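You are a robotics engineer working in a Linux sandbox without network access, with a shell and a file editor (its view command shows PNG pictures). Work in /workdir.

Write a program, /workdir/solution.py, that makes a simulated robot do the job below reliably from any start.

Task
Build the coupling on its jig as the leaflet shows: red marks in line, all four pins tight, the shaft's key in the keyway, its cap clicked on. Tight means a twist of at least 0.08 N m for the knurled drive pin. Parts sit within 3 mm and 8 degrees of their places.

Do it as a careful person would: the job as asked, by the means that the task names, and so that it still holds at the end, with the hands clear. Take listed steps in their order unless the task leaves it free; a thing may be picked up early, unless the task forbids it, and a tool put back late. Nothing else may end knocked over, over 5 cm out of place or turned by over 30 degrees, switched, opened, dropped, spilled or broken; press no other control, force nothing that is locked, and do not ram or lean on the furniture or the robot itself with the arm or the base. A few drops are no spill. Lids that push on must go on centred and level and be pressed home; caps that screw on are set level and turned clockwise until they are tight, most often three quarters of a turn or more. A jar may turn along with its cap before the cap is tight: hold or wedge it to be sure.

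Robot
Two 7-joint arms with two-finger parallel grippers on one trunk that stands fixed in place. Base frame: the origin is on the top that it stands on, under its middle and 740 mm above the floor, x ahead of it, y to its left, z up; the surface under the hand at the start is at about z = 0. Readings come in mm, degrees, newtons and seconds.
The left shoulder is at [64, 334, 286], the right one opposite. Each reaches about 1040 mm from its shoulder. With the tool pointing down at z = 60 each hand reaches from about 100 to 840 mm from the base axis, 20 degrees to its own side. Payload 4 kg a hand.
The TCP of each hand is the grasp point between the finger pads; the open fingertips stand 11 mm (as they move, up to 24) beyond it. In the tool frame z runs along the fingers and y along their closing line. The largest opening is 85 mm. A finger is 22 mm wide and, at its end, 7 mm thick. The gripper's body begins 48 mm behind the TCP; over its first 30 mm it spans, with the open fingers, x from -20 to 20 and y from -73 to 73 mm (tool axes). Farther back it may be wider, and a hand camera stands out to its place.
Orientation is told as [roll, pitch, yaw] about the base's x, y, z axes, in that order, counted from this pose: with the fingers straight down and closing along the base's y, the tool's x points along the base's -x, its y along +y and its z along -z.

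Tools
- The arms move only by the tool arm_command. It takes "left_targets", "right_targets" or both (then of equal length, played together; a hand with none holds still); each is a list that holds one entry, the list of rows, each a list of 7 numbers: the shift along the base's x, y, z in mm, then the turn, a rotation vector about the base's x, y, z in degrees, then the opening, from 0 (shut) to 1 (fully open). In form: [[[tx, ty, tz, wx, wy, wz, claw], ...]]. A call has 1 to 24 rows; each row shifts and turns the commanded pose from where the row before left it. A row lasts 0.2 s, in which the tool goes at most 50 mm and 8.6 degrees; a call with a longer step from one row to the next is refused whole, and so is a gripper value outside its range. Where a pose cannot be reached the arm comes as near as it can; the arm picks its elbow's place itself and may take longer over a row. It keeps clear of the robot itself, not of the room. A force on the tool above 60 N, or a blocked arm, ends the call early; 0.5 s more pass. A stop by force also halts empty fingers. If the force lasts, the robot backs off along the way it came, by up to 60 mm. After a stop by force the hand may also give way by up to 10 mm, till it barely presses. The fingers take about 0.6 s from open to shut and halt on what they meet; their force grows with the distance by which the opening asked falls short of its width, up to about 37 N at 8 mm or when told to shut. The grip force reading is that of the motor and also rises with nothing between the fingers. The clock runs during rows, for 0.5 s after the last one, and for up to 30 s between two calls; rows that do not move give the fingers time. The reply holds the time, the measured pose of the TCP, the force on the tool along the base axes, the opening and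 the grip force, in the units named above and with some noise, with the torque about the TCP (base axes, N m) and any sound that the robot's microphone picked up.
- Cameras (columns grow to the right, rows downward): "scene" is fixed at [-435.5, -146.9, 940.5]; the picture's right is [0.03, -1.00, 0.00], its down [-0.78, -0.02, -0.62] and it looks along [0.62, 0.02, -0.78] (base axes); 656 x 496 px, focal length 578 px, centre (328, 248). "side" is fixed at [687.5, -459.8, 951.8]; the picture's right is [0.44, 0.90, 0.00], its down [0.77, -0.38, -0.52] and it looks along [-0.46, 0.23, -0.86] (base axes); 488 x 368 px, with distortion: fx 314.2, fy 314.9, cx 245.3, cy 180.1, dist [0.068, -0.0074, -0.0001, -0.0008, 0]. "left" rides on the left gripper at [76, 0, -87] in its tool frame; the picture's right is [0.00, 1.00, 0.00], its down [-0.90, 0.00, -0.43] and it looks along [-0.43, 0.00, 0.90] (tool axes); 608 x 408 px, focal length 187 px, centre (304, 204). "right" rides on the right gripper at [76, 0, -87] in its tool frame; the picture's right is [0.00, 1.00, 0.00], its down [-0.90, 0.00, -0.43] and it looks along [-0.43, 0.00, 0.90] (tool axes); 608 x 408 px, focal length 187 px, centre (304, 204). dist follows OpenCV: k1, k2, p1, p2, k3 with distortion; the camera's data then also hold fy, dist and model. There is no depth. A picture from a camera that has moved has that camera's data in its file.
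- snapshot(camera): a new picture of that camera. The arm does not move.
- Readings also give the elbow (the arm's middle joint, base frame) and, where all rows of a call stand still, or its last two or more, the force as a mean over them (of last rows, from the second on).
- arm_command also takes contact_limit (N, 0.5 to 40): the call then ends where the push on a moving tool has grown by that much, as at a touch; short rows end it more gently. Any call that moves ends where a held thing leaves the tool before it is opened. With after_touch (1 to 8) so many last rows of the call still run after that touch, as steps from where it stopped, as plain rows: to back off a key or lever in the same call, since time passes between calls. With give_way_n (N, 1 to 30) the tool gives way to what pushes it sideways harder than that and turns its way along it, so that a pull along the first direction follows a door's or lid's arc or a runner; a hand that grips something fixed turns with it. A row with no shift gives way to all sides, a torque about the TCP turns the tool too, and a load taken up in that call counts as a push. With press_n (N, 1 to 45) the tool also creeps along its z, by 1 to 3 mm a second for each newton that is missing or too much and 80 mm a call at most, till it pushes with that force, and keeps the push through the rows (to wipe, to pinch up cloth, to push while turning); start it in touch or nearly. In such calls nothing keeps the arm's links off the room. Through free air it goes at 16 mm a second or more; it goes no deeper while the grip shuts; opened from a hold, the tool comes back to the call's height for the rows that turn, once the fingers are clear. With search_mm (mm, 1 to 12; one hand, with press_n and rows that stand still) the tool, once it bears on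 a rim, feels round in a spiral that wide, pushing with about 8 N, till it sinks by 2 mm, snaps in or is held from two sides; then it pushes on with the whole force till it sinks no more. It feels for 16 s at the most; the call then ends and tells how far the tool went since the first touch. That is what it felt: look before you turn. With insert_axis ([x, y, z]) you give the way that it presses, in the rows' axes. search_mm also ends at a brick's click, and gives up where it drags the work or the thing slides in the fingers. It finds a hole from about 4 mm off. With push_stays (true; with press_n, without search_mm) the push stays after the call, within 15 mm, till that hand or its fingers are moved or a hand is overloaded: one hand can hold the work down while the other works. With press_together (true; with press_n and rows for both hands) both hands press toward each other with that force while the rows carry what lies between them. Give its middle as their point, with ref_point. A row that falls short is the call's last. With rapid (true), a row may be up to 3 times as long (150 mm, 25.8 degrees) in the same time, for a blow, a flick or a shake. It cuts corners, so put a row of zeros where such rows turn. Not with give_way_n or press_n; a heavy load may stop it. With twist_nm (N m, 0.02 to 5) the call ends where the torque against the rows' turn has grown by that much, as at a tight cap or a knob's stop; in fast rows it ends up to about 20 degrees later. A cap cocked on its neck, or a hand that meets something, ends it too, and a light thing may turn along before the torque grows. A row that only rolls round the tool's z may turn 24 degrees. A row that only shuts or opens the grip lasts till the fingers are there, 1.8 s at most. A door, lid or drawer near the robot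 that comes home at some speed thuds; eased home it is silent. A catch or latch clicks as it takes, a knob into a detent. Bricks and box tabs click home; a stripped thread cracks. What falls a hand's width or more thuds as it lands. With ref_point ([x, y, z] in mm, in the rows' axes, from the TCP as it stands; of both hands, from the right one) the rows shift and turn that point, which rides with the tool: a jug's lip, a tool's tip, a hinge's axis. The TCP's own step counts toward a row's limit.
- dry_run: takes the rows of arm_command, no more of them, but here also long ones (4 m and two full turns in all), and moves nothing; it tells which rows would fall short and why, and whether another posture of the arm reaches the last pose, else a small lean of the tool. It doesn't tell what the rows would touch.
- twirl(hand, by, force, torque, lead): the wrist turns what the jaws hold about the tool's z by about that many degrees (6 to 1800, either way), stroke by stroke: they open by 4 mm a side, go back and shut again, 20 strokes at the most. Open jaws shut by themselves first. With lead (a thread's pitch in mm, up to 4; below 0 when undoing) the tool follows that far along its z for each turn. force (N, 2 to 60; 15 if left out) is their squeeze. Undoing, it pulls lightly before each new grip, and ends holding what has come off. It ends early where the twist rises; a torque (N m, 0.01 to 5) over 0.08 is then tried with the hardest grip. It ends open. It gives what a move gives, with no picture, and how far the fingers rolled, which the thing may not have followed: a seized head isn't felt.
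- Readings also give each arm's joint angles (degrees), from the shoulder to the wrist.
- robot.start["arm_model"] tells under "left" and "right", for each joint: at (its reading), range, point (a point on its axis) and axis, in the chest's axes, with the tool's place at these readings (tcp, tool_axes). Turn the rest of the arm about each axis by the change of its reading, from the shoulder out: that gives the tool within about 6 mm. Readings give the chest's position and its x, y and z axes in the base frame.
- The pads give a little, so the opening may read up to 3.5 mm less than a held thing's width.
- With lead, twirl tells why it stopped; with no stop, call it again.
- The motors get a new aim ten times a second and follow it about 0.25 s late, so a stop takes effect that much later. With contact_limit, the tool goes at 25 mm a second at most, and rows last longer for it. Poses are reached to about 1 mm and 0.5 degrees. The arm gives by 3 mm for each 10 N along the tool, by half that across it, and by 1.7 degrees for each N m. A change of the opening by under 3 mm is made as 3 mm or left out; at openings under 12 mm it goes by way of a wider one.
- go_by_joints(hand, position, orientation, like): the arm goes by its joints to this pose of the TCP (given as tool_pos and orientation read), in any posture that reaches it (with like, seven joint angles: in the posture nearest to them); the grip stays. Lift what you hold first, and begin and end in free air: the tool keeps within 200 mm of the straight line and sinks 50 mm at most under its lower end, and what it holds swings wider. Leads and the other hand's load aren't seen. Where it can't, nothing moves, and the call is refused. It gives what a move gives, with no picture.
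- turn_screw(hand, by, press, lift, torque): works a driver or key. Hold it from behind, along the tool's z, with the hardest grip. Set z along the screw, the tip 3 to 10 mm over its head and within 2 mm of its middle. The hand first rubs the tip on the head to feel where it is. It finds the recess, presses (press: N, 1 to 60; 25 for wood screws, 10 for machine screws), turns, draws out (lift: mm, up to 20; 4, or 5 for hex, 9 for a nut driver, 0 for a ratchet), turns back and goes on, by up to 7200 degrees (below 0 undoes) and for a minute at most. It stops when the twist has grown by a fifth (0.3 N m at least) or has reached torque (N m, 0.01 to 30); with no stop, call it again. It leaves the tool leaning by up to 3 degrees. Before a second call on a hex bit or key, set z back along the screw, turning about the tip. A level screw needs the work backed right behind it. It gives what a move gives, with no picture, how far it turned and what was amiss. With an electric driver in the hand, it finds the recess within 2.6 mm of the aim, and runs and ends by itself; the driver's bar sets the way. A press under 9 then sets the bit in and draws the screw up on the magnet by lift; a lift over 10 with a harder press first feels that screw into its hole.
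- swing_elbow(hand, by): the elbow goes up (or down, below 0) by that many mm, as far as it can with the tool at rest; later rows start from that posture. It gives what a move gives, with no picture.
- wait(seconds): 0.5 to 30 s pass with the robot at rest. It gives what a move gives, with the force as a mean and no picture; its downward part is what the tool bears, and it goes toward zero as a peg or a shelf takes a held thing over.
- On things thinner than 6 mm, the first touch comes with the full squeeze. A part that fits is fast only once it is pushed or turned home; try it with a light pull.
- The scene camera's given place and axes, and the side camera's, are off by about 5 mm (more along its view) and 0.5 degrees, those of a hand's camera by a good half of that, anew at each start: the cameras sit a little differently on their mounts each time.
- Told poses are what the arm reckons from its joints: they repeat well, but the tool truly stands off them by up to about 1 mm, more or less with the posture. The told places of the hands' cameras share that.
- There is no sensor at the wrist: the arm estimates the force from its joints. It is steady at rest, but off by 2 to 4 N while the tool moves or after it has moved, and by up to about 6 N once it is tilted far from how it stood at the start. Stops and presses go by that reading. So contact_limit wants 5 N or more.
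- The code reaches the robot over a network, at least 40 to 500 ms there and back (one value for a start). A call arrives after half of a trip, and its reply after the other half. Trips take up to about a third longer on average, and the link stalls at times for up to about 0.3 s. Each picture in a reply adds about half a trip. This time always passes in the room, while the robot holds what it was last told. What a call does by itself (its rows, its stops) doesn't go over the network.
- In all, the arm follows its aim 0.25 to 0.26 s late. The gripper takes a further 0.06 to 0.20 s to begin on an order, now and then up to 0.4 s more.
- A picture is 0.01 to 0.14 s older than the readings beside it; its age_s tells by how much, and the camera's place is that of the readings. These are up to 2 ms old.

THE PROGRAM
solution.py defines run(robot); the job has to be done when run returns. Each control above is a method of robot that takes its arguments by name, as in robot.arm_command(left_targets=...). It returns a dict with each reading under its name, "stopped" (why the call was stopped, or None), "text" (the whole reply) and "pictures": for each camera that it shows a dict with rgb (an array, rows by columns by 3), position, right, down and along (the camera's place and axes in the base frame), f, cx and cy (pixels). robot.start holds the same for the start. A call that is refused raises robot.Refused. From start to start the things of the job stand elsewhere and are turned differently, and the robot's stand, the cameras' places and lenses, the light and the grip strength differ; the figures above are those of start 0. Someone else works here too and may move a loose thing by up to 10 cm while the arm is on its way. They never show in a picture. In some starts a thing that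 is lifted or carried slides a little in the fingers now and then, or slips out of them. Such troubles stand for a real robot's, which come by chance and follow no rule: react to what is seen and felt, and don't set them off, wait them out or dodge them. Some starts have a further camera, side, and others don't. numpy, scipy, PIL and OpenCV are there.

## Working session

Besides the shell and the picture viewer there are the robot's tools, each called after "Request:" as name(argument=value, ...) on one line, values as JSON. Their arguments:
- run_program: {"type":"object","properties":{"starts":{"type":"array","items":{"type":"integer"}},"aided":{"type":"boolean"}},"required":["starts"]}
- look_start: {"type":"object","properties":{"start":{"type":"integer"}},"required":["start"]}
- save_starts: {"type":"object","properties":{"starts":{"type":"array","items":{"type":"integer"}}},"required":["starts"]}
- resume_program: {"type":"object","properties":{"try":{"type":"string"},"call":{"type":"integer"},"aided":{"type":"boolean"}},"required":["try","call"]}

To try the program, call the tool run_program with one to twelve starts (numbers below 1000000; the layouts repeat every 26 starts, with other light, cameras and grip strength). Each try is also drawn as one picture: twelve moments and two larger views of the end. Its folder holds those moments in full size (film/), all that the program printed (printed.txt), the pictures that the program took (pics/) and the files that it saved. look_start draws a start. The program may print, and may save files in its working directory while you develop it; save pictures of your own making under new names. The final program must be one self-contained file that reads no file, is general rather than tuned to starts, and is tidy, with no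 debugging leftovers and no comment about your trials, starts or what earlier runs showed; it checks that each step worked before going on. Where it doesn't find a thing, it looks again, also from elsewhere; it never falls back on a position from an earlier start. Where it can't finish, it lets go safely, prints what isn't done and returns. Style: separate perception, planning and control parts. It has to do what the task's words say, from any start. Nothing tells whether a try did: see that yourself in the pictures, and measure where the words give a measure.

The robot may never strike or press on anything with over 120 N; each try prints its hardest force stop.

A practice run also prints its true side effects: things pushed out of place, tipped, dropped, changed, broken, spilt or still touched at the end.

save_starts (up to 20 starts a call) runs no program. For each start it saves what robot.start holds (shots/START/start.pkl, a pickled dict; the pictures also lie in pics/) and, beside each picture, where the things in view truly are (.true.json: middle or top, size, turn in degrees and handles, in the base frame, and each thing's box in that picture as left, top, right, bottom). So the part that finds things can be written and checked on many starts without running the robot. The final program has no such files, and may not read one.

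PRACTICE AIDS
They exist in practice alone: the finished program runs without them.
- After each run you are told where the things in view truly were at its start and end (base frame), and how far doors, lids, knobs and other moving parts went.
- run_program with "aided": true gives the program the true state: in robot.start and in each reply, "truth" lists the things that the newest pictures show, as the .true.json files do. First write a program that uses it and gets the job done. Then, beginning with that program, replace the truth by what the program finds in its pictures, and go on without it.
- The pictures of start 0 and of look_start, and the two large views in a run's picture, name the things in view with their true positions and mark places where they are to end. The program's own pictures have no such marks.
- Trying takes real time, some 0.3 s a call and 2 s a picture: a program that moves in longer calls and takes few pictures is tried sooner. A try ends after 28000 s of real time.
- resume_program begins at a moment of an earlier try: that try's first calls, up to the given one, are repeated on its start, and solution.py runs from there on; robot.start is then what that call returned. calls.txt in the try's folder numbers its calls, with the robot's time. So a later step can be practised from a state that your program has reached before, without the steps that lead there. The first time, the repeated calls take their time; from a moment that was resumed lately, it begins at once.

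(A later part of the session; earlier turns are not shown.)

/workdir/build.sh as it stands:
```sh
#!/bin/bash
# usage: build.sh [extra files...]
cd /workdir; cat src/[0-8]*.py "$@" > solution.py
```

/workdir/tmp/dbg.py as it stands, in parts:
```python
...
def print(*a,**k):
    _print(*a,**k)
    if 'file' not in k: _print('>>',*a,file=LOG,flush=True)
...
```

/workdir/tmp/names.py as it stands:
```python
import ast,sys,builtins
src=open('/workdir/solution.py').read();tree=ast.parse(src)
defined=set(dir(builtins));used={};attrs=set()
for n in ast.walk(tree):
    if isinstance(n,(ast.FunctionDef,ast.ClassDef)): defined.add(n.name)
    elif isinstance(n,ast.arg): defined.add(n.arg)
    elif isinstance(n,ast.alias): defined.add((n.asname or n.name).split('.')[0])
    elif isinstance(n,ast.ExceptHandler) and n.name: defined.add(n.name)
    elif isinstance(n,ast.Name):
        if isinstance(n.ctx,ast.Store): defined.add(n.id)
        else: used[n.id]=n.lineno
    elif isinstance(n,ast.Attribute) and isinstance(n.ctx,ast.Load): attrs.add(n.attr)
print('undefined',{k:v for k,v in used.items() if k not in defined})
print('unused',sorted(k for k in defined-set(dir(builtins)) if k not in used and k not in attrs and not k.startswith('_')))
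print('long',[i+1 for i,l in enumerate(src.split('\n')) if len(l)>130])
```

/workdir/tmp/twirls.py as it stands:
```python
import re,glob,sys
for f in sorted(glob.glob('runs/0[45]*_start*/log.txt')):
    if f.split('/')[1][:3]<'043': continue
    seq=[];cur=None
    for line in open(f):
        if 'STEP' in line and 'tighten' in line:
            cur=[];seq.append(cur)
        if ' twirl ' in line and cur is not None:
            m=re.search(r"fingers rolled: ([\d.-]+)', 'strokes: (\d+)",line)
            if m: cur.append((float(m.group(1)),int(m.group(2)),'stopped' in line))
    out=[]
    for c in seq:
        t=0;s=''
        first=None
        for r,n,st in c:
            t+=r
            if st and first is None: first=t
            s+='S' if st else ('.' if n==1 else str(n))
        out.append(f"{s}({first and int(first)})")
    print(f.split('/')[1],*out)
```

View /workdir/runs/049_start100/film.png

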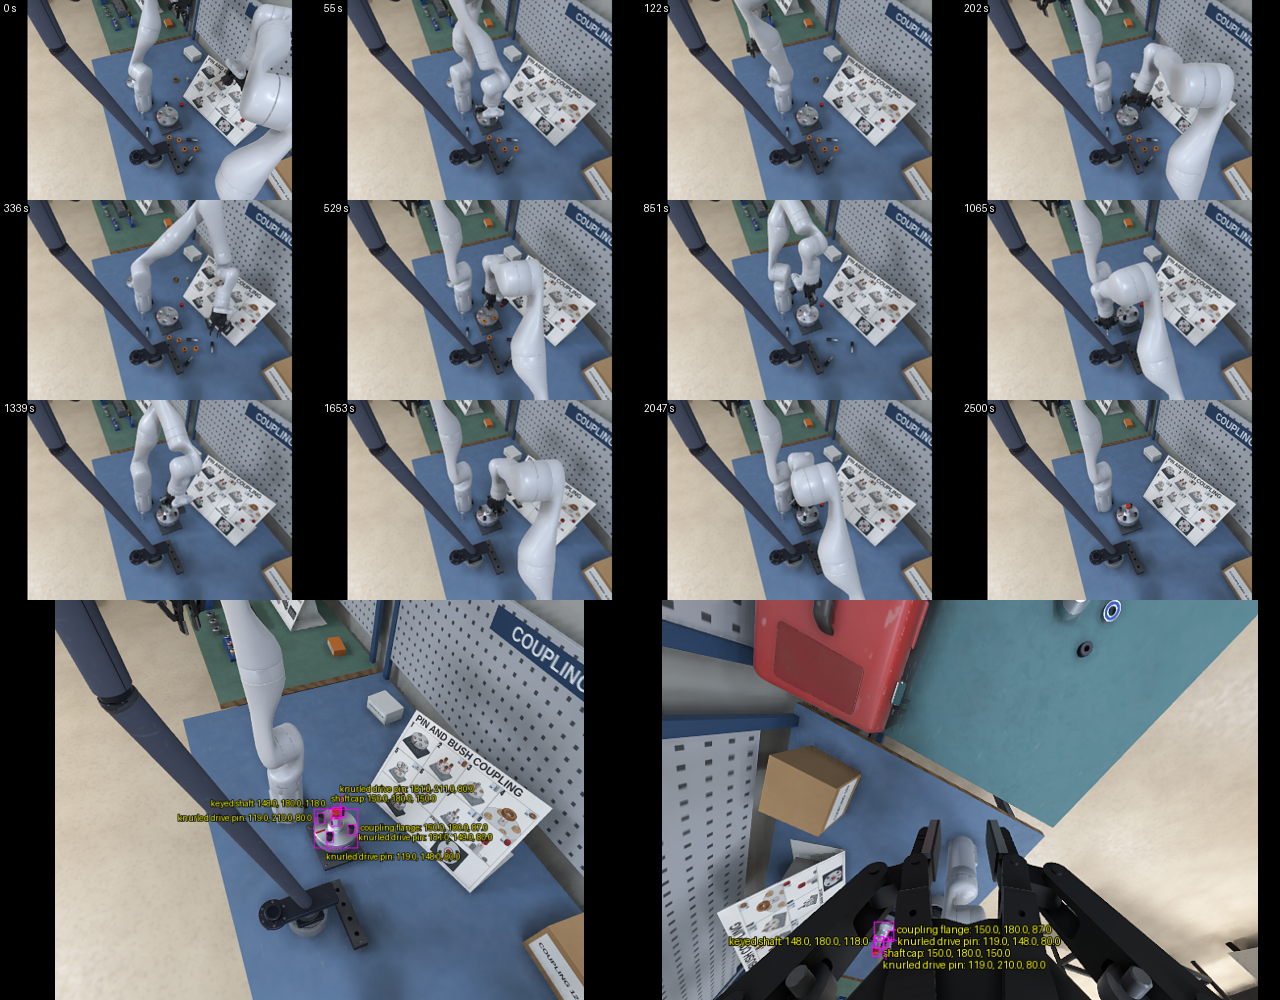

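```bash
cd /workdir && sed -i "s/<'043'/<'049'/" tmp/twirls.py; python3 tmp/twirls.py; grep -h "seat " runs/049_start100/log.txt | cut -c1-60 | tr '\n' ';'; echo; for s in 93 94 95 98 99 100; do grep -h "seat " runs/049_start$s/log.txt | awk '{printf "%s:%s ",$2,$3}'; echo; grep -c heard runs/049_start$s/log.txt; grep -o "heard[^']*" runs/049_start$s/log.txt | sort | uniq -c; done; cat src/00_doc.py src/10_geometry.py; sed -n 56,200p src/40_arm.py; cat src/52_path.py
```

```text
049_start100 ..................SS(1082) ..................SS(1089) ..................SS(1088) ..................SS(1082)
049_start93 ..................SS(1082) ..................SS(1088) ..................SS(1093) ..................SS(1082)
049_start94 .................SS(1062) ..................SS(1082) .................SS(1062) ..................SS(1082)
049_start95 .................SS(1062) .................SS(1062) ..................SS(1082) ..................SS(1082)
049_start98 .................SS(1071) ..................SS(1097) ..................SS(1082) ..................SS(1082)
049_start99 ..................SS(1082) ..................SS(1089) ..................SS(1082) .................SS(1062)
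     seat bush 0.60 True no truth;     seat bush 0.61 True no truth;     seat bush 0.68 True no truth;     seat bush 0.71 True no truth;     seat spigot 0.54 True no truth;     seat spacer 0.66 True no truth;     seat flange 0.70 True no truth;     seat pin 0.58 True no truth;     seat pin 0.54 True no truth;     seat pin 0.60 True no truth;     seat pin 0.61 True no truth;     seat shaft 0.54 True no truth;     seat cap 0.81 True no truth;
bush:0.63 bush:0.68 bush:0.66 bush:0.61 spigot:0.44 spacer:0.64 flange:0.61 pin:0.61 pin:0.62 pin:0.54 pin:0.55 shaft:0.51 cap:0.70 
1
      1 heard: snap
bush:0.64 bush:0.70 bush:0.68 bush:0.71 spigot:0.52 spacer:0.73 flange:0.71 pin:0.60 pin:0.60 pin:0.63 pin:0.61 shaft:0.61 cap:0.81 
1
      1 heard: snap
bush:0.61 bush:0.55 bush:0.55 bush:0.54 spigot:0.48 spacer:0.64 flange:0.70 pin:0.54 pin:0.56 pin:0.62 pin:0.57 shaft:0.62 cap:0.69 
1
      1 heard: snap
bush:0.59 bush:0.66 bush:0.60 bush:0.68 spigot:0.50 spacer:0.63 flange:0.66 pin:0.61 pin:0.65 pin:0.68 pin:0.61 shaft:0.60 cap:0.69 
1
      1 heard: snap
bush:0.68 bush:0.70 bush:0.62 bush:0.63 spigot:0.58 spacer:0.72 flange:0.61 pin:0.63 pin:0.60 pin:0.69 pin:0.61 shaft:0.60 cap:0.82 
1
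      1 heard: snap
bush:0.60 bush:0.61 bush:0.68 bush:0.71 spigot:0.54 spacer:0.66 flange:0.70 pin:0.58 pin:0.54 pin:0.60 pin:0.61 shaft:0.54 cap:0.81 
1
      1 heard: snap
"""Builds the pin and bush coupling on its jig, following the leaflet.

The cameras find the jig and the loose parts. One arm at a time then looks at a part closely, picks it up, carries it
low over the bench and feels it into its seat. A part that has moved, slipped or fallen over is searched for, set
right on the bench and fitted afresh.
"""
from contextlib import suppress
from dataclasses import dataclass, field

import cv2
import numpy as np
from scipy.ndimage import gaussian_filter1d, map_coordinates
from scipy.optimize import least_squares
from scipy.sparse.csgraph import dijkstra
from scipy.spatial.transform import Rotation

# ======================================================================================
# Geometry helpers (mm and degrees; a pose is a 4 x 4 matrix)
# ======================================================================================

UP = np.array([0.0, 0.0, 1.0])
TOOL_DOWN = np.diag([-1.0, 1.0, -1.0])
SIDES = ("left", "right")


def other_side(side):
    return SIDES[side == SIDES[0]]


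def unit(v):
    v = np.asarray(v, float)
    return v / np.maximum(np.linalg.norm(v, axis=-1, keepdims=True), 1e-9)


def wrap(angle):
    return (angle + 180.0) % 360.0 - 180.0


def ramp(values, zero, one):
    return np.clip((values - zero) / (one - zero), 0.0, 1.0)


def direction(azimuth):
    a = np.radians(azimuth)
    return np.stack([np.cos(a), np.sin(a), np.zeros_like(a)], -1)


def azimuth_of(v):
    return np.degrees(np.arctan2(v[..., 1], v[..., 0]))


def spin(axis, angle):
    """Rotation matrices about the coordinate axis with that index."""
    a = np.radians(np.asarray(angle, float))
    i, j = (axis + 1) % 3, (axis + 2) % 3
    m = np.zeros(a.shape + (3, 3))
    m[..., axis, axis] = 1.0
    m[..., i, i] = m[..., j, j] = np.cos(a)
    m[..., j, i] = np.sin(a)
    m[..., i, j] = -np.sin(a)
    return m


def make_pose(position=(0, 0, 0), axes=np.eye(3)):
    position = np.asarray(position, float)
    pose = np.zeros(np.broadcast_shapes(position.shape[:-1], axes.shape[:-2]) + (4, 4))
    pose[..., :3, :3], pose[..., :3, 3], pose[..., 3, 3] = axes, position, 1.0
    return pose


def upright(position, yaw=0.0):
    return make_pose(position, spin(2, yaw))


def tool_pose(position, heading, lean=0.0):
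    """Jaws level, the hand camera toward the heading, the fingers leaning that way too."""
    return make_pose(position, spin(2, np.asarray(heading) + 180.0) @ spin(1, lean) @ TOOL_DOWN)


def shifted(pose, shift):
    return make_pose(pose[..., :3, 3] + shift, pose[..., :3, :3])


def backed_off(pose, distance):
    return shifted(pose, -distance * pose[..., :3, 2])


def apply(pose, points):
    """Points (n x 3) in the frame of each pose, told in the frame that the poses are in."""
    return np.asarray(points, float) @ np.swapaxes(pose[..., :3, :3], -1, -2) + pose[..., None, :3, 3]


def turn_between(start, end):
    return Rotation.from_matrix(end[:3, :3] @ start[:3, :3].T).as_rotvec(degrees=True)


def circle(radius, z=0.0, count=24, centre=(0.0, 0.0)):
    return radius * direction(np.arange(count) * 360.0 / count) + [centre[0], centre[1], z]


def grid(*axes):
    return np.stack(np.meshgrid(*axes, indexing="ij"), -1).reshape(-1, len(axes)).astype(float)



def segment_gap(points, a, b):
    along = b - a
    t = ((points - a) * along).sum(-1) / np.maximum((along * along).sum(-1), 1e-9)
    return np.linalg.norm(points - a - np.clip(t, 0, 1)[..., None] * along, axis=-1)


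class Rod:
    """A cylinder with round ends."""

    def __init__(self, a, b, radius, margin):
        self.a, self.b, self.radius = np.array(a, float), np.array(b, float), radius + margin

    def gap(self, points):
        return segment_gap(points, self.a, self.b) - self.radius


def each_gap(solids, centres, radii, cap):
    """For each solid its smallest gap, up to the cap, to each set of spheres (... x n x 3)."""
    gaps = np.full((len(solids), *centres.shape[:-2]), float(cap))
    middle = centres.mean(-2)
    extent = (np.linalg.norm(centres - middle[..., None, :], axis=-1) + radii).max(-1)
    for gap, solid in zip(gaps, solids):
        near = solid.gap(middle) - extent < cap
        if near.any():
            gap[near] = np.minimum(cap, (solid.gap(centres[near]) - radii).min(-1))
    return gaps


def least_gap(solids, centres, radii, cap=40.0):
    return each_gap(solids, centres, radii, cap).min(0, initial=cap)


FLOOR = Block(np.eye(4), [(0, 0, 1, 0)], 0.5)
HEADROOM = Block(np.eye(4), [(0, 0, 1, SHAFT.length)], 4.0)  # no loose part stands higher
SELF_MARGIN = 15.0
MAST = [Post((0, 0), 52, 50, 8.0),
        Block.box(upright((-12, 0, 0)), 190, 68, 114, SELF_MARGIN),
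        Rod((0, 0, 110), (-150, 0, 680), 24, SELF_MARGIN),
        Rod((-150, 0, 700), (-150, 0, 900), 100, SELF_MARGIN)]


class ArmModel:
    """Kinematics and rough shape of one arm; all methods take many postures at once."""

    JOINT_AXES = (2, 1, 2, 1, 2, 1, 2)
    # Links as (joints before it, both ends as (sideways, up) in the stretched arm, radius).
    LINKS = ((0, (0, 0), (0, 200), 47), (1, (-22, 286), (32, 286), 50), (2, (32, 300), (12, 470), 46),
             (3, (12, 470), (32, 690), 46), (3, (-22, 706), (32, 706), 50), (4, (-20, 720), (0, 880), 42),
             (5, (0, 880), (-15, 1010), 37), (5, (-20, 1021), (20, 1021), 40))

    def __init__(self, start, side):
        model = start["arm_model"][side]
        chest = make_pose(start["chest position"], np.array(start["chest axes"], float).T)
        carry, self.points, self.signs = chest, [], []
        for axis, point, at, index in zip(model["axis"], model["point"], model["at"], self.JOINT_AXES):
            self.points.append(apply(carry, [point])[0])
            self.signs.append(np.sign((carry[:3, :3] @ axis)[index]))
            back = Rotation.from_rotvec(-at * unit(axis), degrees=True).as_matrix()
            carry = carry @ make_pose(point - back @ point, back)
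        self.points, self.signs = np.array(self.points), np.array(self.signs)
        self.tool = carry @ make_pose(model["tcp"], np.array(model["tool_axes"], float).T)
        self.tool[:3, :3] = np.round(self.tool[:3, :3])
        self.low, self.high = np.array(model["range"], float).T
        self.base = np.array([*self.points[0, :2], 0.0])
        self.shoulder = self.base + UP * self.points[1, 2]
        self.upper, self.fore, self.hand = np.diff([*self.points[[1, 3, 5], 2], self.tool[2, 3]])
        outward = np.sign(self.points[2, 1] - self.points[0, 1])
        self.link_ends = np.array([[self.base + (0, outward * y, z) for y, z in ends] for _, *ends, _ in self.LINKS])
        self.link_radii = np.array([link[3] for link in self.LINKS], float)

    def frames(self, joints):
        """How each link, from the base out, is moved from its place in the stretched arm."""
        frames = [np.broadcast_to(np.eye(4), joints.shape[:-1] + (4, 4))]
        for k, index in enumerate(self.JOINT_AXES):
            turn = spin(index, self.signs[k] * joints[..., k])
            frames.append(frames[-1] @ make_pose(self.points[k] - turn @ self.points[k], turn))
        return frames

    def forward(self, joints):
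        return self.frames(joints)[-1] @ self.tool

    def links(self, frames):
        return np.stack([apply(frames[link[0]], ends) for link, ends in zip(self.LINKS, self.link_ends)], -3)

    def joint_room(self, joints):
        return np.minimum(joints - self.low, self.high - joints).min(-1)

    def inverse(self, poses, swivel, shoulder_flip, wrist_flip):
        """Joint angles for tool poses with the elbow swung by swivel, and whether they reach them."""
        aim = poses[..., :3, 3] - self.hand * poses[..., :3, 2]
        for _ in range(4):
            joints = self._inverse_without_offsets(aim, poses[..., :3, :3], swivel, shoulder_flip, wrist_flip)
            miss = poses[..., :3, 3] - self.forward(joints)[..., :3, 3]
            aim = aim + miss
        return joints, np.linalg.norm(miss, axis=-1) < 1.5

    def _inverse_without_offsets(self, wrist, axes, swivel, shoulder_flip, wrist_flip):
        span = np.linalg.norm(wrist - self.shoulder, axis=-1, keepdims=True)
        out = (wrist - self.shoulder) / span
        span = np.clip(span, self.upper - self.fore + 1, self.upper + self.fore - 1)
        along = (self.upper ** 2 - self.fore ** 2 + span ** 2) / (2 * span)
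        high = unit(UP - out * out[..., 2:])
        swivel = np.radians(swivel)[..., None]
        upper = along * out + np.sqrt(self.upper ** 2 - along ** 2) * (
            np.cos(swivel) * high + np.sin(swivel) * np.cross(out, high))
        fore = unit(span * out - upper)
        a1 = azimuth_of(upper) + 180.0 * shoulder_flip
        a2 = np.degrees(np.arccos(np.clip(upper[..., 2] / self.upper, -1, 1))) * (1 - 2 * shoulder_flip)
        frame = spin(2, a1) @ spin(1, a2)
        local = np.einsum("...ji,...j->...i", frame, fore)
        a3, a4 = azimuth_of(local), np.degrees(np.arccos(np.clip(local[..., 2], -1, 1)))
        rest = np.swapaxes(frame @ spin(2, a3) @ spin(1, a4), -1, -2) @ axes @ self.tool[:3, :3].T
        a5 = azimuth_of(rest[..., 2]) + 180.0 * wrist_flip
        a6 = np.degrees(np.arccos(np.clip(rest[..., 2, 2], -1, 1))) * (1 - 2 * wrist_flip)
        a7 = np.degrees(np.arctan2(rest[..., 2, 1], -rest[..., 2, 0])) + 180.0 * wrist_flip
        return wrap(np.stack([a1, a2, a3, a4, a5, a6, a7], -1) * self.signs)

    def follow(self, joints, poses):
        """The postures that the arm passes as its tool goes to the poses with least joint motion."""
        for _ in range(5):
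            frames = self.frames(joints)
            tool = frames[-1] @ self.tool
            axes = np.stack([s * f[..., :3, i] for f, i, s in zip(frames, self.JOINT_AXES, self.signs)], -2)
            pivots = np.stack([apply(f, [p])[..., 0, :] for f, p in zip(frames, self.points)], -2)
            jacobian = np.concatenate([np.cross(axes, tool[..., None, :3, 3] - pivots) / 300.0, axes], -1)
            turn = 0.5 * np.cross(tool[..., :3, :3], poses[..., :3, :3], axis=-2).sum(-1)
            miss = np.concatenate([(poses[..., :3, 3] - tool[..., :3, 3]) / 300.0, turn], -1)
            normal = np.swapaxes(jacobian, -1, -2) @ jacobian + 1e-4 * np.eye(6)
            joints = joints + np.degrees(jacobian @ np.linalg.solve(normal, miss[..., None]))[..., 0]
        return joints, np.linalg.norm(miss, axis=-1) < 0.003



class PathSearch:
    """Finds straight joint moves that lead an arm to a posture, with a load kept low and over the open bench."""

    STOP_COST = 20.0  # a stop on the way counts as so many degrees of joint motion
    LEG_HEIGHTS = (14.0, 14.0, 14.0, 25.0, 42.0, 60.0, 80.0, 105.0)

    def __init__(self, planner, side, start, goal, hand, load, clearance):
        self.planner, self.side, self.model = planner, side, planner.models[side]
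        self.ends = np.array([start, goal])
        self.load, self.spheres, self.clearance = load, np.vstack([hand, load]), clearance
        self.large = planner.large_solids(side, other_at_rest=False)
        self.solids = planner.bench_solids() + self.large + [FLOOR]
        self.end_tools = self.model.forward(self.ends)
        self.end_gaps = np.minimum(self._gaps(self.ends, self.end_tools), 10.0)

    def find(self):
        """The postures to go to in turn, or None."""
        if not len(self.load) and np.isfinite(self._leg_costs(self.ends[:1], self.ends[1:])[0]):
            return self._in_short_legs(self.ends)
        for spread, count, lowered in ((12.0, 80, 600), (25.0, 200, 150), (45.0, 400, 0)):
            vias = [self._scattered(count, spread), *map(self._withdrawn, self.ends)]
            if len(self.load) and lowered:
                vias.append(self._lowered(lowered, 4.0 * spread))
            vias = np.vstack(vias)
            vias = vias[(self.model.joint_room(vias) > 6) & (np.abs(vias[:, 5]) > 12) & (vias[:, 3] > 15)]
            route = self._cheapest_route(np.vstack([self.ends, vias[self._clear(vias)]]))
            if route is not None:
                return self._in_short_legs(route)
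        return None

    def _gaps(self, joints, tools):
        """For each posture the hand's gap to each solid, and last the gap of the arm's links."""
        gaps = each_gap(self.solids, apply(tools, self.spheres[:, :3]), self.spheres[:, 3], self.clearance + 10.0)
        return np.stack([*gaps, self.planner.limb_gap(self.side, joints, self.spheres, self.large)], -1)

    def _clear(self, joints):
        """Whether postures keep the clearance; near its ends a path needs no more from a solid than these have."""
        tools = self.model.forward(joints)
        away = np.linalg.norm(tools[..., None, :3, 3] - self.end_tools[:, :3, 3], axis=-1)
        needed = np.minimum(self.clearance, (self.end_gaps - 3.0 + 0.12 * away[..., None]).min(-2))
        return (self._gaps(joints, tools) >= needed).all(-1) & (tools[..., 2, 2] < -0.05)

    def _load_place(self, tools):
        """Where the load's middle is over the bench, with the height of its lowest point."""
        centres = apply(tools, self.load[:, :3])
        return np.concatenate([centres[..., :2].mean(-2), (centres[..., 2:] - self.load[:, 3:]).min(-2)], -1)

    def _hazard(self, joints):
        """How bad it would be if the load fell from each posture; 1 for an empty hand."""
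        if not len(self.load):
            return np.ones(joints.shape[:-1])
        place, station = self._load_place(self.model.forward(joints)), self.planner.station
        to_jig, to_mast = (np.linalg.norm(place[..., :2] - centre, axis=-1) for centre in (station.jig[:2, 3], 0.0))
        nooks = ramp(to_jig, 130.0, 60.0) + ramp(to_mast, 190.0, 100.0)
        return np.maximum(place[..., 2] / 15.0, 1.0) + 5.0 * nooks + 10.0 * station.brink(place)

    def _lengths(self, a, b):
        shifts = self.model.forward(a)[..., :3, 3] - self.model.forward(b)[..., :3, 3]
        return self.STOP_COST + np.abs(a - b).max(-1) + 0.2 * np.linalg.norm(shifts, axis=-1)

    def _leg_costs(self, a, b):
        ok = np.ones(len(a), bool)
        steps = np.abs((b - a) * [1, 1, 1, 1, 0.6, 0.6, 0.3]).max(-1) / 1.0 + 2
        for most in (5, 15, 400):
            if ok.any():
                ok[ok] = self._clear(np.linspace(a[ok], b[ok], int(min(most, steps[ok].max())))).all(0)
        return np.where(ok, self._lengths(a, b) * self._hazard(np.linspace(a, b, 7)).mean(0), np.inf)

    def _cheapest_route(self, nodes):
        """Searches on guessed costs, and works out the true ones only for the legs that look best."""
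        hazard = self._hazard(nodes)
        costs = self._lengths(nodes[:, None], nodes[None]) * (hazard[:, None] + hazard) / 2
        known = np.eye(len(nodes), dtype=bool)
        for turn in range(40):
            if turn == 39:
                costs[~known] = np.inf
            (outward, inward), (_, onward) = dijkstra(costs, indices=[0, 1], return_predecessors=True)
            if not np.isfinite(inward[0]):
                return None
            route = [0]
            while route[-1] != 1:
                route.append(onward[route[-1]])
            if known[route[:-1], route[1:]].all():
                return nodes[route]
            through = np.where(known, np.inf, outward[:, None] + costs + inward)
            a, b = np.unravel_index(np.argsort(through, axis=None)[:60], through.shape)
            costs[a, b] = costs[b, a] = self._leg_costs(nodes[a], nodes[b])
            known[a, b] = known[b, a] = True

    def _between(self, count):
        shares = self.planner.random.choice([0.0, 0.25, 0.5, 0.75, 1.0, 1.0], (count, 1))
        return shares, self.ends[0] + shares * (self.ends[1] - self.ends[0])

    def _scattered(self, count, spread):
        _, joints = self._between(count)
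        return joints + self.planner.random.normal(0, spread, joints.shape) * [1, 0.7, 0.7, 0.7, 0.5, 0.7, 0.5]

    def _lowered(self, count, spread):
        """Postures about the direct way that hold the load a little over the bench or over what stands on it."""
        random, (first, last) = self.planner.random, self._load_place(self.end_tools)
        shares, joints = self._between(count)
        places = first + np.clip(shares + random.normal(0, 0.3, shares.shape), 0, 1) * (last - first)
        places += random.normal(0, 1, places.shape) * spread * random.choice([0.1, 1.0, 1.7], shares.shape)
        places[:, 2] = random.choice([*self.LEG_HEIGHTS, first[2], last[2], last[2]], len(places))
        tools = self.model.forward(joints)
        for share in (0.5, 1.0):
            joints, ok = self.model.follow(joints, shifted(tools, share * (places - self._load_place(tools))))
        return joints[ok]

    def _withdrawn(self, joints):
        """Postures near this one with the tool raised or the arm folded."""
        postures = [[joints[0], lean, 0, bend, 0, np.copysign(100, joints[5]), joints[6]] for lean, bend in Planner.FOLDS]
        pose = self.model.forward(joints)
        for height in (25, 50, 75, 100, 150, 200, 250, 300):
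            joints, ok = self.model.follow(joints, shifted(pose, height * UP))
            postures += [joints] if ok else []
        return np.array(postures)

    def _in_short_legs(self, postures):
        """Splits legs until each keeps near its chord, as go_by_joints demands."""
        legs = []
        for a, b in zip(postures, postures[1:]):
            places = self.model.forward(np.linspace(a, b, 13))[:, :3, 3]
            sink = places[[0, -1], 2].min() - places[:, 2].min()
            if sink > 25 or segment_gap(places, places[0], places[-1]).max() > 110:
                legs += self._in_short_legs([a, (a + b) / 2, b])
            elif np.abs(b - a).max() > 0.2:
                legs.append(b)
        return legs
```

```bash
cd /workdir && ./build.sh && python3 tmp/names.py; python3 -m pyflakes solution.py 2>&1 | head; awk 'length>130' solution.py | wc -l; grep -n "open(\|pickle\|truth\|imwrite\|sleep\|TODO\|debug" solution.py; grep -n "print(" solution.py; wc solution.py; md5sum solution.py; cp solution.py tmp/solution_050.py
```

```text
undefined {}
unused []
long []
python3.13: No module named pyflakes
0
658:def in_the_open(station, part):
2032:        station.parts = [part for part in found if in_the_open(station, part)]
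2034:            if not in_the_open(station, part) and not self.inspect(part.kind, part.middle):
2067:        if in_the_open(station, part):
2135:                if in_the_open(station, near) and not any(overlap(near, other) for other in others):
2123:            print(f"The {station.lost.pop(0).kind.name} was {'found again' if found else 'not found'}.")
2513:                print(f"{name}: {trouble}")
2521:        print("Not done: " + "; ".join(step[0] for step in self.steps) if self.steps else "The coupling is built.")
  2525  15553 129919 solution.py
07cde23d0901a3085b683ab8358dd186  solution.py
```

Request:
run_program(starts=[19,101,102,104,105,106])

```text
start 19: the simulator could not run this start; take another

start 101: the program ran to its end; ended at 2387 s after 758 calls; force stops 0; side effects: none; picture: runs/050_start101/film.png
truly, at the start (base frame, mm): buffer bush middle [529.0, -290.0, 12.0], turned -70.0 degrees; buffer bush middle [268.0, -158.0, 12.0], turned 71.0 degrees; buffer bush middle [444.0, -208.0, 12.0], turned -101.0 degrees; buffer bush middle [487.0, -628.0, 12.0], turned -92.0 degrees; centring spigot middle [156.0, -266.0, 17.0], turned -97.0 degrees; bronze spacer middle [291.0, -100.0, 5.0], turned -56.0 degrees; coupling flange middle [105.0, 125.0, 15.0], turned 12.0 degrees; keyed shaft middle [395.0, -129.0, 38.0], turned 137.0 degrees; shaft cap middle [184.0, -339.0, 9.0], turned 153.0 degrees; knurled drive pin middle [530.0, -427.0, 9.0], turned 8.0 degrees; knurled drive pin middle [333.0, -132.0, 9.0], turned 43.0 degrees; knurled drive pin middle [389.0, -330.0, 14.0], turned -28.0 degrees; knurled drive pin middle [469.0, -351.0, 9.0], turned -70.0 degrees; leaflet middle [525.0, -41.0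, 133.0], turned -39.0 degrees
truly, at the end (base frame, mm): buffer bush middle [332.0, -218.0, 58.0], turned 0.0 degrees; buffer bush middle [377.0, -261.0, 58.0], turned 0.0 degrees; buffer bush middle [333.0, -306.0, 58.0], turned -120.0 degrees; buffer bush middle [289.0, -262.0, 58.0], turned 60.0 degrees; centring spigot middle [333.0, -262.0, 63.0], turned -98.0 degrees; bronze spacer middle [333.0, -262.0, 67.0], turned 19.0 degrees; coupling flange middle [333.0, -262.0, 87.0], turned -45.0 degrees; keyed shaft middle [332.0, -263.0, 118.0], turned -44.0 degrees; shaft cap middle [333.0, -262.0, 150.0], turned 152.0 degrees; knurled drive pin middle [333.0, -306.0, 80.0], turned -49.0 degrees; knurled drive pin middle [289.0, -262.0, 80.0], turned -179.0 degrees; knurled drive pin middle [377.0, -262.0, 80.0], turned 8.0 degrees; knurled drive pin middle [332.0, -218.0, 80.0], turned 35.0 degrees; buffer box middle [290.0, 346.0, 26.0], turned -37.0 degrees
put in the shaft, key in the keyway: the shaft does not show in its seat
The shaft was found again.
The coupling is built.

start 102: the program ran to its end; ended at 2429 s after 673 calls; force stops 0; side effects: none; picture: runs/050_start102/film.png
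truly, at the start (base frame, mm): buffer bush middle [134.0, 355.0, 12.0], turned 133.0 degrees; buffer bush middle [139.0, -97.0, 12.0], turned -163.0 degrees; buffer bush middle [237.0, -177.0, 12.0], turned -37.0 degrees; centring spigot middle [353.0, 246.0, 17.0], turned 39.0 degrees; bronze spacer middle [170.0, 496.0, 5.0], turned -32.0 degrees; coupling flange middle [149.0, 647.0, 15.0], turned 123.0 degrees; keyed shaft middle [419.0, 131.0, 38.0], turned 70.0 degrees; shaft cap middle [112.0, 247.0, 9.0], turned 102.0 degrees; knurled drive pin middle [215.0, 268.0, 14.0], turned 124.0 degrees; knurled drive pin middle [273.0, 271.0, 14.0], turned 80.0 degrees; knurled drive pin middle [403.0, -98.0, 9.0], turned -37.0 degrees; knurled drive pin middle [262.0, 21.0, 9.0], turned 86.0 degrees; leaflet middle [582.0, 201.0, 133.0], turned -86.0 degrees; buffer box middle [650.0, 640.0, 26.0], turned -82.0 degrees
truly, at the end (base frame, mm): buffer bush middle [219.0, 212.0, 58.0], turned 168.0 degrees; buffer bush middle [281.0, 212.0, 58.0], turned -15.0 degrees; buffer bush middle [281.0, 149.0, 58.0], turned -75.0 degrees; centring spigot middle [250.0, 180.0, 63.0], turned 98.0 degrees; bronze spacer middle [250.0, 180.0, 67.0], turned -92.0 degrees; coupling flange middle [250.0, 181.0, 87.0], turned -90.0 degrees; keyed shaft middle [248.0, 181.0, 118.0], turned -91.0 degrees; shaft cap middle [249.0, 181.0, 150.0], turned 12.0 degrees; knurled drive pin middle [219.0, 212.0, 80.0], turned 57.0 degrees; knurled drive pin middle [219.0, 149.0, 80.0], turned -72.0 degrees; knurled drive pin middle [281.0, 150.0, 80.0], turned -75.0 degrees; knurled drive pin middle [281.0, 212.0, 80.0], turned 14.0 degrees
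The coupling is built.

start 104: the program ran to its end; ended at 2150 s after 650 calls; force stops 0; side effects: none; picture: runs/050_start104/film.png
truly, at the start (base frame, mm): buffer bush middle [101.0, -235.0, 12.0], turned 129.0 degrees; buffer bush middle [178.0, -277.0, 12.0], turned 96.0 degrees; buffer bush middle [496.0, -204.0, 12.0], turned 83.0 degrees; buffer bush middle [475.0, -379.0, 12.0], turned -118.0 degrees; centring spigot middle [11.0, -179.0, 17.0], turned 35.0 degrees; bronze spacer middle [243.0, -33.0, 5.0], turned -54.0 degrees; coupling flange middle [-4.0, 194.0, 15.0], turned 73.0 degrees; keyed shaft middle [180.0, -47.0, 38.0], turned 50.0 degrees; shaft cap middle [184.0, 48.0, 9.0], turned 22.0 degrees; knurled drive pin middle [438.0, -160.0, 9.0], turned 92.0 degrees; knurled drive pin middle [190.0, -140.0, 15.0], turned 111.0 degrees; knurled drive pin middle [529.0, -483.0, 9.0], turned 51.0 degrees; knurled drive pin middle [360.0, -299.0, 9.0], turned 156.0 degrees; leaflet middle [531.0, -36.0, 133.0], turned -43.0 degrees
truly, at the end (base frame, mm): buffer bush middle [262.0, -147.0, 58.0], turned -180.0 degrees; buffer bush middle [218.0, -191.0, 58.0], turned 29.0 degrees; buffer bush middle [262.0, -235.0, 58.0], turned 61.0 degrees; buffer bush middle [306.0, -190.0, 58.0], turned -30.0 degrees; centring spigot middle [262.0, -191.0, 63.0], turned 50.0 degrees; bronze spacer middle [262.0, -191.0, 67.0], turned 23.0 degrees; coupling flange middle [262.0, -191.0, 87.0], turned -45.0 degrees; keyed shaft middle [261.0, -192.0, 118.0], turned -46.0 degrees; shaft cap middle [262.0, -191.0, 150.0], turned 155.0 degrees; knurled drive pin middle [306.0, -191.0, 80.0], turned -12.0 degrees; knurled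 drive pin middle [262.0, -147.0, 80.0], turned 95.0 degrees; knurled drive pin middle [262.0, -235.0, 80.0], turned -59.0 degrees; knurled drive pin middle [218.0, -191.0, 80.0], turned 119.0 degrees; buffer box middle [219.0, 417.0, 26.0], turned -37.0 degrees
put in bush 1: the hand did not get hold of the bush
The coupling is built.

start 105: the program ran to its end; ended at 2500 s after 747 calls; force stops 0; side effects: none; picture: runs/050_start105/film.png
truly, at the start (base frame, mm): buffer bush middle [185.0, 194.0, 12.0], turned 176.0 degrees; buffer bush middle [260.0, -74.0, 12.0], turned 73.0 degrees; buffer bush middle [384.0, -171.0, 12.0], turned -83.0 degrees; buffer bush middle [91.0, -70.0, 12.0], turned 24.0 degrees; centring spigot middle [152.0, -27.0, 17.0], turned -120.0 degrees; bronze spacer middle [250.0, 285.0, 5.0], turned 44.0 degrees; coupling flange middle [209.0, 498.0, 15.0], turned 27.0 degrees; keyed shaft middle [333.0, 226.0, 38.0], turned -144.0 degrees; shaft cap middle [99.0, 166.0, 9.0], turned -160.0 degrees; knurled drive pin middle [370.0, 66.0, 9.0], turned 66.0 degrees; knurled drive pin middle [293.0, 90.0, 9.0], turned 13.0 degrees; knurled drive pin middle [-44.0, -114.0, 9.0], turned -178.0 degrees; knurled drive pin middle [219.0, -252.0, 9.0], turned 115.0 degrees; leaflet middle [538.0, 103.0, 133.0], turned -83.0 degrees; buffer box middle [600.0, 540.0, 26.0], turned -82.0 degrees
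truly, at the end (base frame, mm): buffer bush middle [169.0, 49.0, 58.0], turned -135.0 degrees; buffer bush middle [231.0, 49.0, 58.0], turned 105.0 degrees; buffer bush middle [231.0, 111.0, 58.0], turned 45.0 degrees; buffer bush middle [169.0, 111.0, 58.0], turned 76.0 degrees; centring spigot middle [200.0, 80.0, 63.0], turned -150.0 degrees; bronze spacer middle [200.0, 80.0, 67.0], turned 25.0 degrees; coupling flange middle [200.0, 80.0, 87.0], turned -90.0 degrees; keyed shaft middle [199.0, 80.0, 118.0], turned -90.0 degrees; shaft cap middle [200.0, 80.0, 150.0], turned -146.0 degrees; knurled drive pin middle [169.0, 49.0, 80.0], turned -90.0 degrees; knurled drive pin middle [169.0, 111.0, 80.0], turned 94.0 degrees; knurled drive pin middle [231.0, 111.0, 80.0], turned 64.0 degrees; knurled drive pin middle [231.0, 49.0, 80.0], turned -47.0 degrees
put on the flange, red marks in line: the left arm was stopped on its way: stopped (left hand): the held thing left the tool; the commanded pose is now the measured one
The flange was found again.
put on the flange, red marks in line: the left arm was stopped on its way: stopped (left hand): the held thing left the tool; the commanded pose is now the measured one
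The flange was found again.
put on the flange, red marks in line: the flange did not go in
The coupling is built.

start 106: the program ran to its end; ended at 2261 s after 666 calls; force stops 0; side effects: none; picture: runs/050_start106/film.png
truly, at the start (base frame, mm): buffer bush middle [41.0, 84.0, 12.0], turned -23.0 degrees; buffer bush middle [304.0, 47.0, 12.0], turned -106.0 degrees; buffer bush middle [284.0, -147.0, 12.0], turned -119.0 degrees; buffer bush middle [182.0, -194.0, 12.0], turned -3.0 degrees; centring spigot middle [86.0, 246.0, 17.0], turned -10.0 degrees; bronze spacer middle [209.0, 269.0, 5.0], turned -172.0 degrees; coupling flange middle [205.0, 440.0, 15.0], turned 144.0 degrees; keyed shaft middle [290.0, 245.0, 38.0], turned -13.0 degrees; shaft cap middle [304.0, 303.0, 9.0], turned 126.0 degrees; knurled drive pin middle [237.0, -126.0, 9.0], turned 149.0 degrees; knurled drive pin middle [116.0, 147.0, 9.0], turned 160.0 degrees; knurled drive pin middle [287.0, -208.0, 9.0], turned -57.0 degrees; knurled drive pin middle [217.0, -36.0, 9.0], turned 144.0 degrees; leaflet middle [492.0, 24.0, 133.0], turned -77.0 degrees; buffer box middle [600.0, 590.0, 26.0], turned -82.0 degrees
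truly, at the end (base frame, mm): buffer bush middle [169.0, 99.0, 58.0], turned -45.0 degrees; buffer bush middle [232.0, 99.0, 58.0], turned -135.0 degrees; buffer bush middle [232.0, 161.0, 58.0], turned -75.0 degrees; coupling flange middle [201.0, 130.0, 87.0], turned -90.0 degrees; keyed shaft middle [199.0, 131.0, 118.0], turned -92.0 degrees; shaft cap middle [201.0, 131.0, 150.0], turned -146.0 degrees; knurled drive pin middle [232.0, 162.0, 80.0], turned 85.0 degrees; knurled drive pin middle [169.0, 162.0, 80.0], turned 169.0 degrees; knurled drive pin middle [232.0, 99.0, 80.0], turned -27.0 degrees; knurled drive pin middle [169.0, 99.0, 80.0], turned -89.0 degrees
The coupling is built.
```

View /workdir/runs/050_start101/film.png

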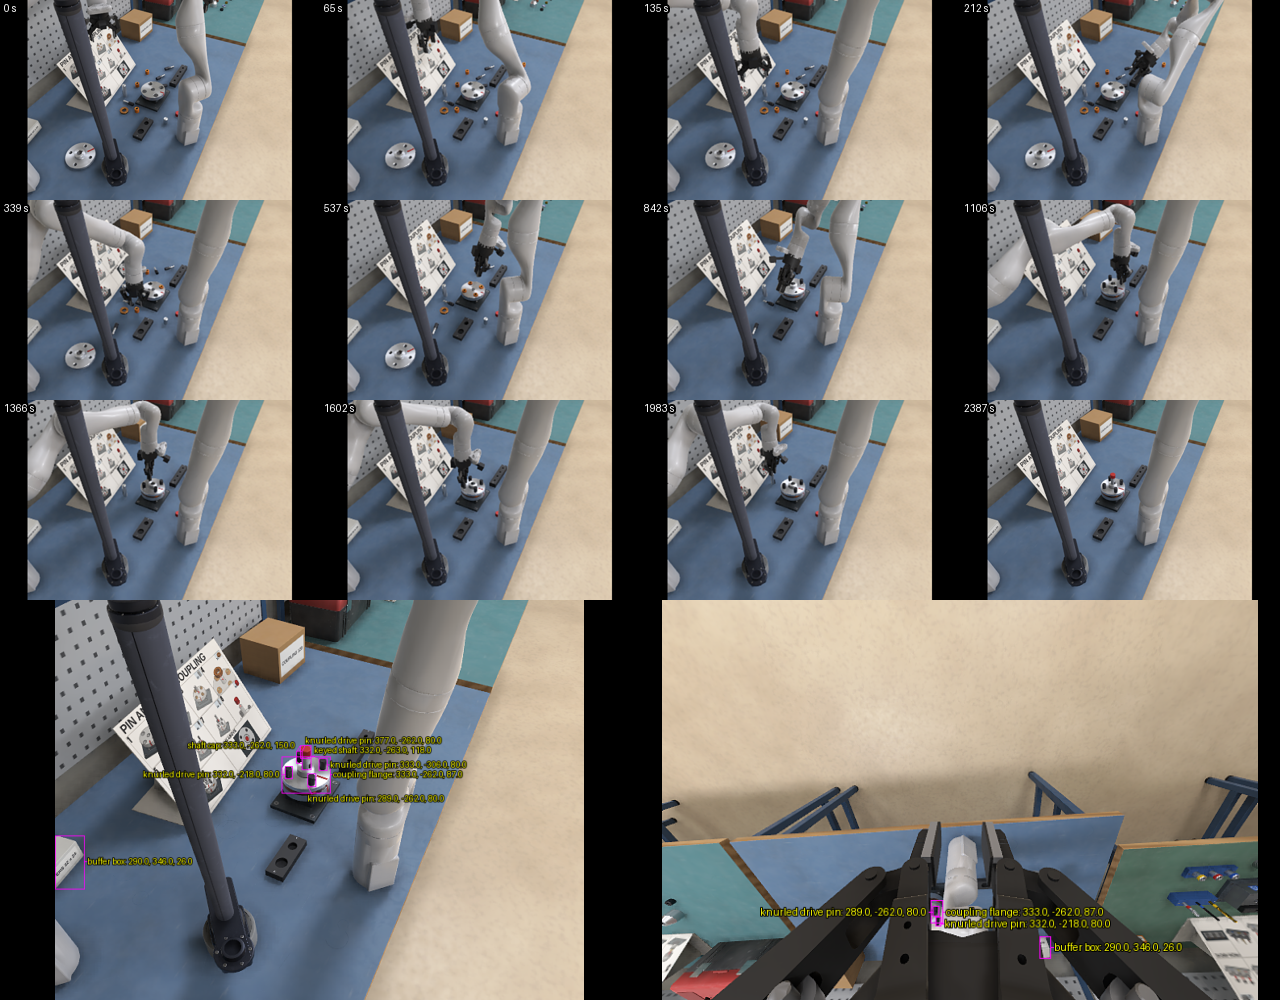

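```bash
cd /workdir && ls runs/050_start101 && ls runs/050_start101/pics | tail -60 | tr '\n' ' '; echo; tail -150 runs/050_start101/calls.txt | awk '{printf "%s:%s ",$1,substr($4,1,4)}'; cat runs/050_start101/printed.txt
```

```text
calls.txt
film
film.png
pics
printed.txt
solution.py
686_left.json 686_left.png 688_left.json 688_left.png 690_left.json 690_left.png 692_left.json 692_left.png 697_right.json 697_right.png 701_left.json 701_left.png 703_left.json 703_left.png 706_left.json 706_left.png 709_left.json 709_left.png 711_left.json 711_left.png 714_left.json 714_left.png 716_left.json 716_left.png 719_left.json 719_left.png 740_right.json 740_right.png 756_right.json 756_right.png 758_right.json 758_right.png 760_right.json 760_right.png 766_left.json 766_left.png 769_left.json 769_left.png 779_left.json 779_left.png 787_left.json 787_left.png 789_left.json 789_left.png 791_left.json 791_left.png 793_left.json 793_left.png 797_left.json 797_left.png 805_left.json 805_left.png 815_left.json 815_left.png 817_left.json 817_left.png 819_left.json 819_left.png 821_left.json 821_left.png 
608:arm_ 609:arm_ 610:arm_ 611:arm_ 612:arm_ 613:arm_ 614:go_b 615:snap 616:go_b 617:snap 618:go_b 619:snap 620:go_b 621:snap 622:go_b 623:snap 624:go_b 625:snap 626:go_b 627:snap 628:go_b 629:snap 630:go_b 631:go_b 632:go_b 633:go_b 634:snap 635:go_b 636:go_b 637:go_b 638:snap 639:go_b 640:snap 641:go_b 642:snap 643:go_b 644:go_b 645:snap 646:go_b 647:snap 648:go_b 649:go_b 650:snap 651:go_b 652:snap 653:arm_ 654:go_b 655:snap 656:arm_ 657:arm_ 658:arm_ 659:arm_ 660:arm_ 661:go_b 662:go_b 663:go_b 664:arm_ 665:arm_ 666:arm_ 667:arm_ 668:arm_ 669:go_b 670:go_b 671:go_b 672:go_b 673:go_b 674:go_b 675:go_b 676:snap 677:arm_ 678:arm_ 679:arm_ 680:arm_ 681:arm_ 682:go_b 683:go_b 684:go_b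 685:arm_ 686:arm_ 687:arm_ 688:arm_ 689:arm_ 690:go_b 691:snap 692:go_b 693:snap 694:go_b 695:snap 696:go_b 697:go_b 698:go_b 699:go_b 700:go_b 701:snap 702:arm_ 703:go_b 704:snap 705:arm_ 706:arm_ 707:arm_ 708:arm_ 709:arm_ 710:arm_ 711:go_b 712:go_b 713:go_b 714:snap 715:arm_ 716:arm_ 717:arm_ 718:arm_ 719:arm_ 720:arm_ 721:go_b 722:snap 723:go_b 724:snap 725:go_b 726:snap 727:go_b 728:snap 729:arm_ 730:go_b 731:snap 732:arm_ 733:arm_ 734:arm_ 735:arm_ 736:arm_ 737:go_b 738:go_b 739:snap 740:arm_ 741:arm_ 742:arm_ 743:arm_ 744:arm_ 745:arm_ 746:arm_ 747:arm_ 748:go_b 749:snap 750:go_b 751:snap 752:go_b 753:snap 754:go_b 755:snap 756:go_b 757:go_b put in the shaft, key in the keyway: the shaft does not show in its seat
The shaft was found again.
The coupling is built.
```

```bash
cd /workdir && ls runs/050_start101/pics/*.png | tail -42 | xargs -n1 basename | tr '\n' ' '; python3 - <<'EOF'
import glob,cv2,numpy as np
F=sorted(glob.glob('runs/050_start101/pics/*.png'))[-40:-10]
ims=[]
for f in F:
    im=cv2.imread(f)[40:340,154:454];im=cv2.resize(im,(220,220),interpolation=cv2.INTER_AREA);cv2.putText(im,f.split('/')[-1][:5],(2,14),0,.5,(0,255,255),1);ims.append(im)
cv2.imwrite('tmp/o.png',np.vstack([np.hstack(ims[i:i+6]) for i in range(0,30,6)]))
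EOF
```

```text
514_left.png 560_left.png 605_left.png 652_left.png 654_left.png 656_left.png 659_left.png 670_left.png 678_left.png 680_left.png 682_left.png 684_left.png 686_left.png 688_left.png 690_left.png 692_left.png 697_right.png 701_left.png 703_left.png 706_left.png 709_left.png 711_left.png 714_left.png 716_left.png 719_left.png 740_right.png 756_right.png 758_right.png 760_right.png 766_left.png 769_left.png 779_left.png 787_left.png 789_left.png 791_left.png 793_left.png 797_left.png 805_left.png 815_left.png 817_left.png 819_left.png 821_left.png 
```

View /workdir/tmp/o.png

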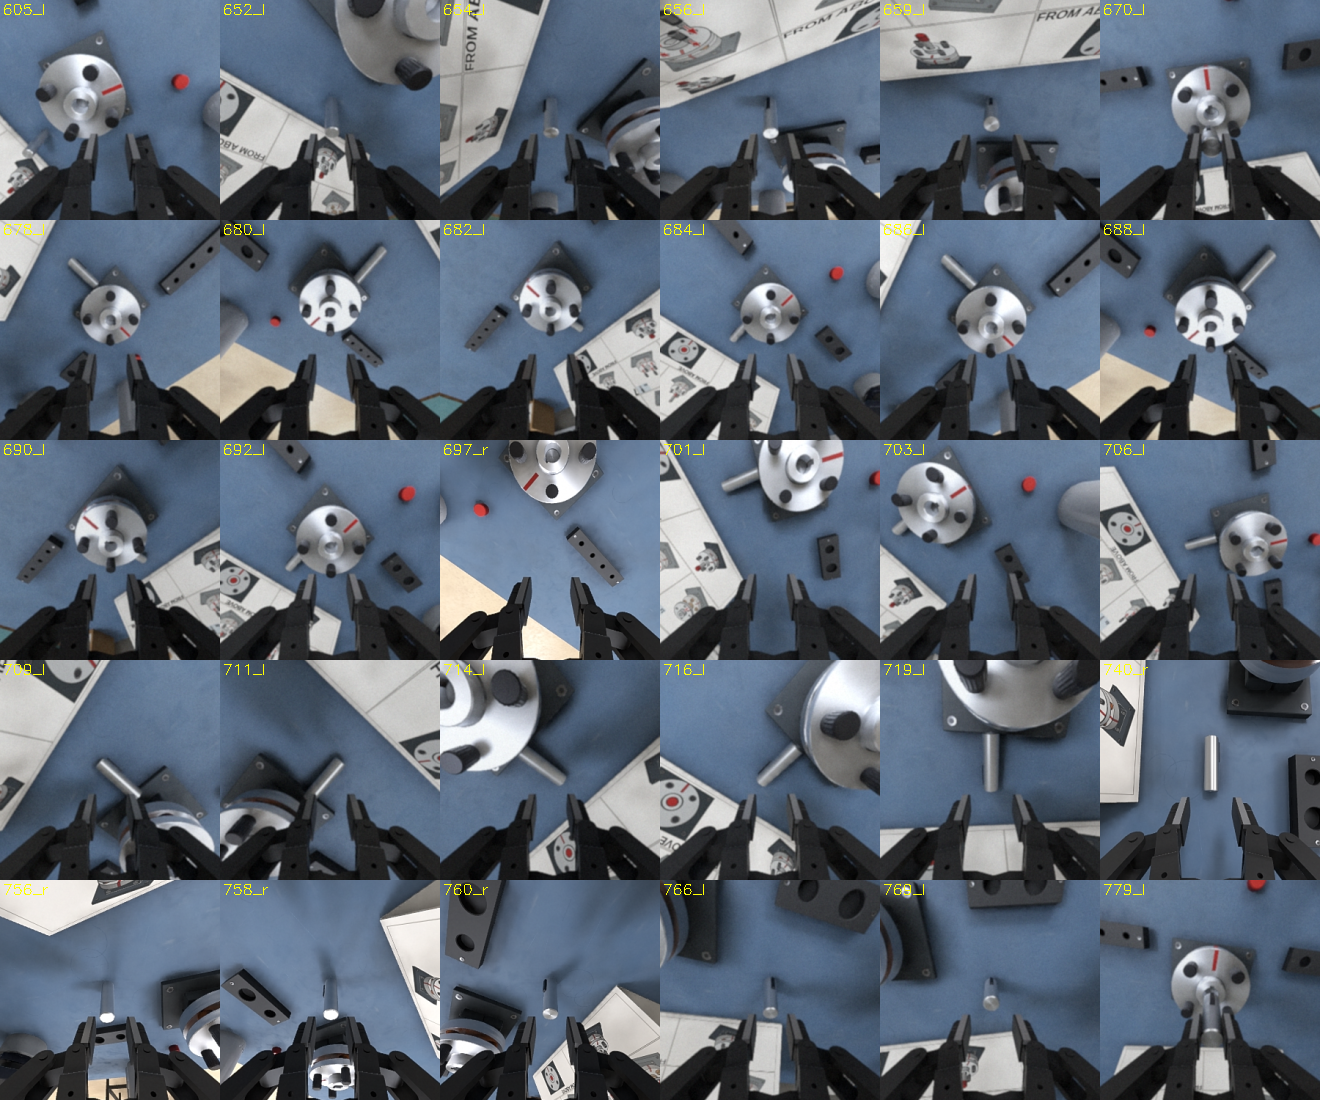

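```bash
cd /workdir && python3 - <<'EOF'
import glob,cv2,numpy as np
F=sorted(glob.glob('runs/050_start105/pics/*.png'))
print(len(F),[f.split('/')[-1][:5] for f in F][66:126])
F=F[72:114]
ims=[]
for f in F:
    im=cv2.imread(f)[20:360,134:474];im=cv2.resize(im,(190,190),interpolation=cv2.INTER_AREA);cv2.putText(im,f.split('/')[-1][:5],(2,14),0,.5,(0,255,255),1);ims.append(im)
cv2.imwrite('tmp/o.png',np.vstack([np.hstack(ims[i:i+7]) for i in range(0,42,7)]))
EOF
```

```text
136 ['297_l', '300_l', '302_l', '304_l', '306_l', '308_l', '312_l', '324_l', '326_l', '328_l', '331_l', '333_l', '335_l', '337_l', '339_l', '343_l', '353_l', '379_r', '388_r', '394_r', '396_r', '398_r', '400_r', '403_r', '410_l', '421_l', '427_l', '429_l', '431_l', '433_l', '440_r', '452_r', '458_r', '460_r', '462_r', '465_r', '475_l', '490_l', '500_l', '509_l', '511_l', '513_l', '516_l', '520_l', '533_l', '536_l', '550_l', '558_l', '560_l', '562_l', '564_l', '567_l', '613_l', '660_l', '705_l', '751_l', '753_l', '759_r', '762_r', '771_r']
```

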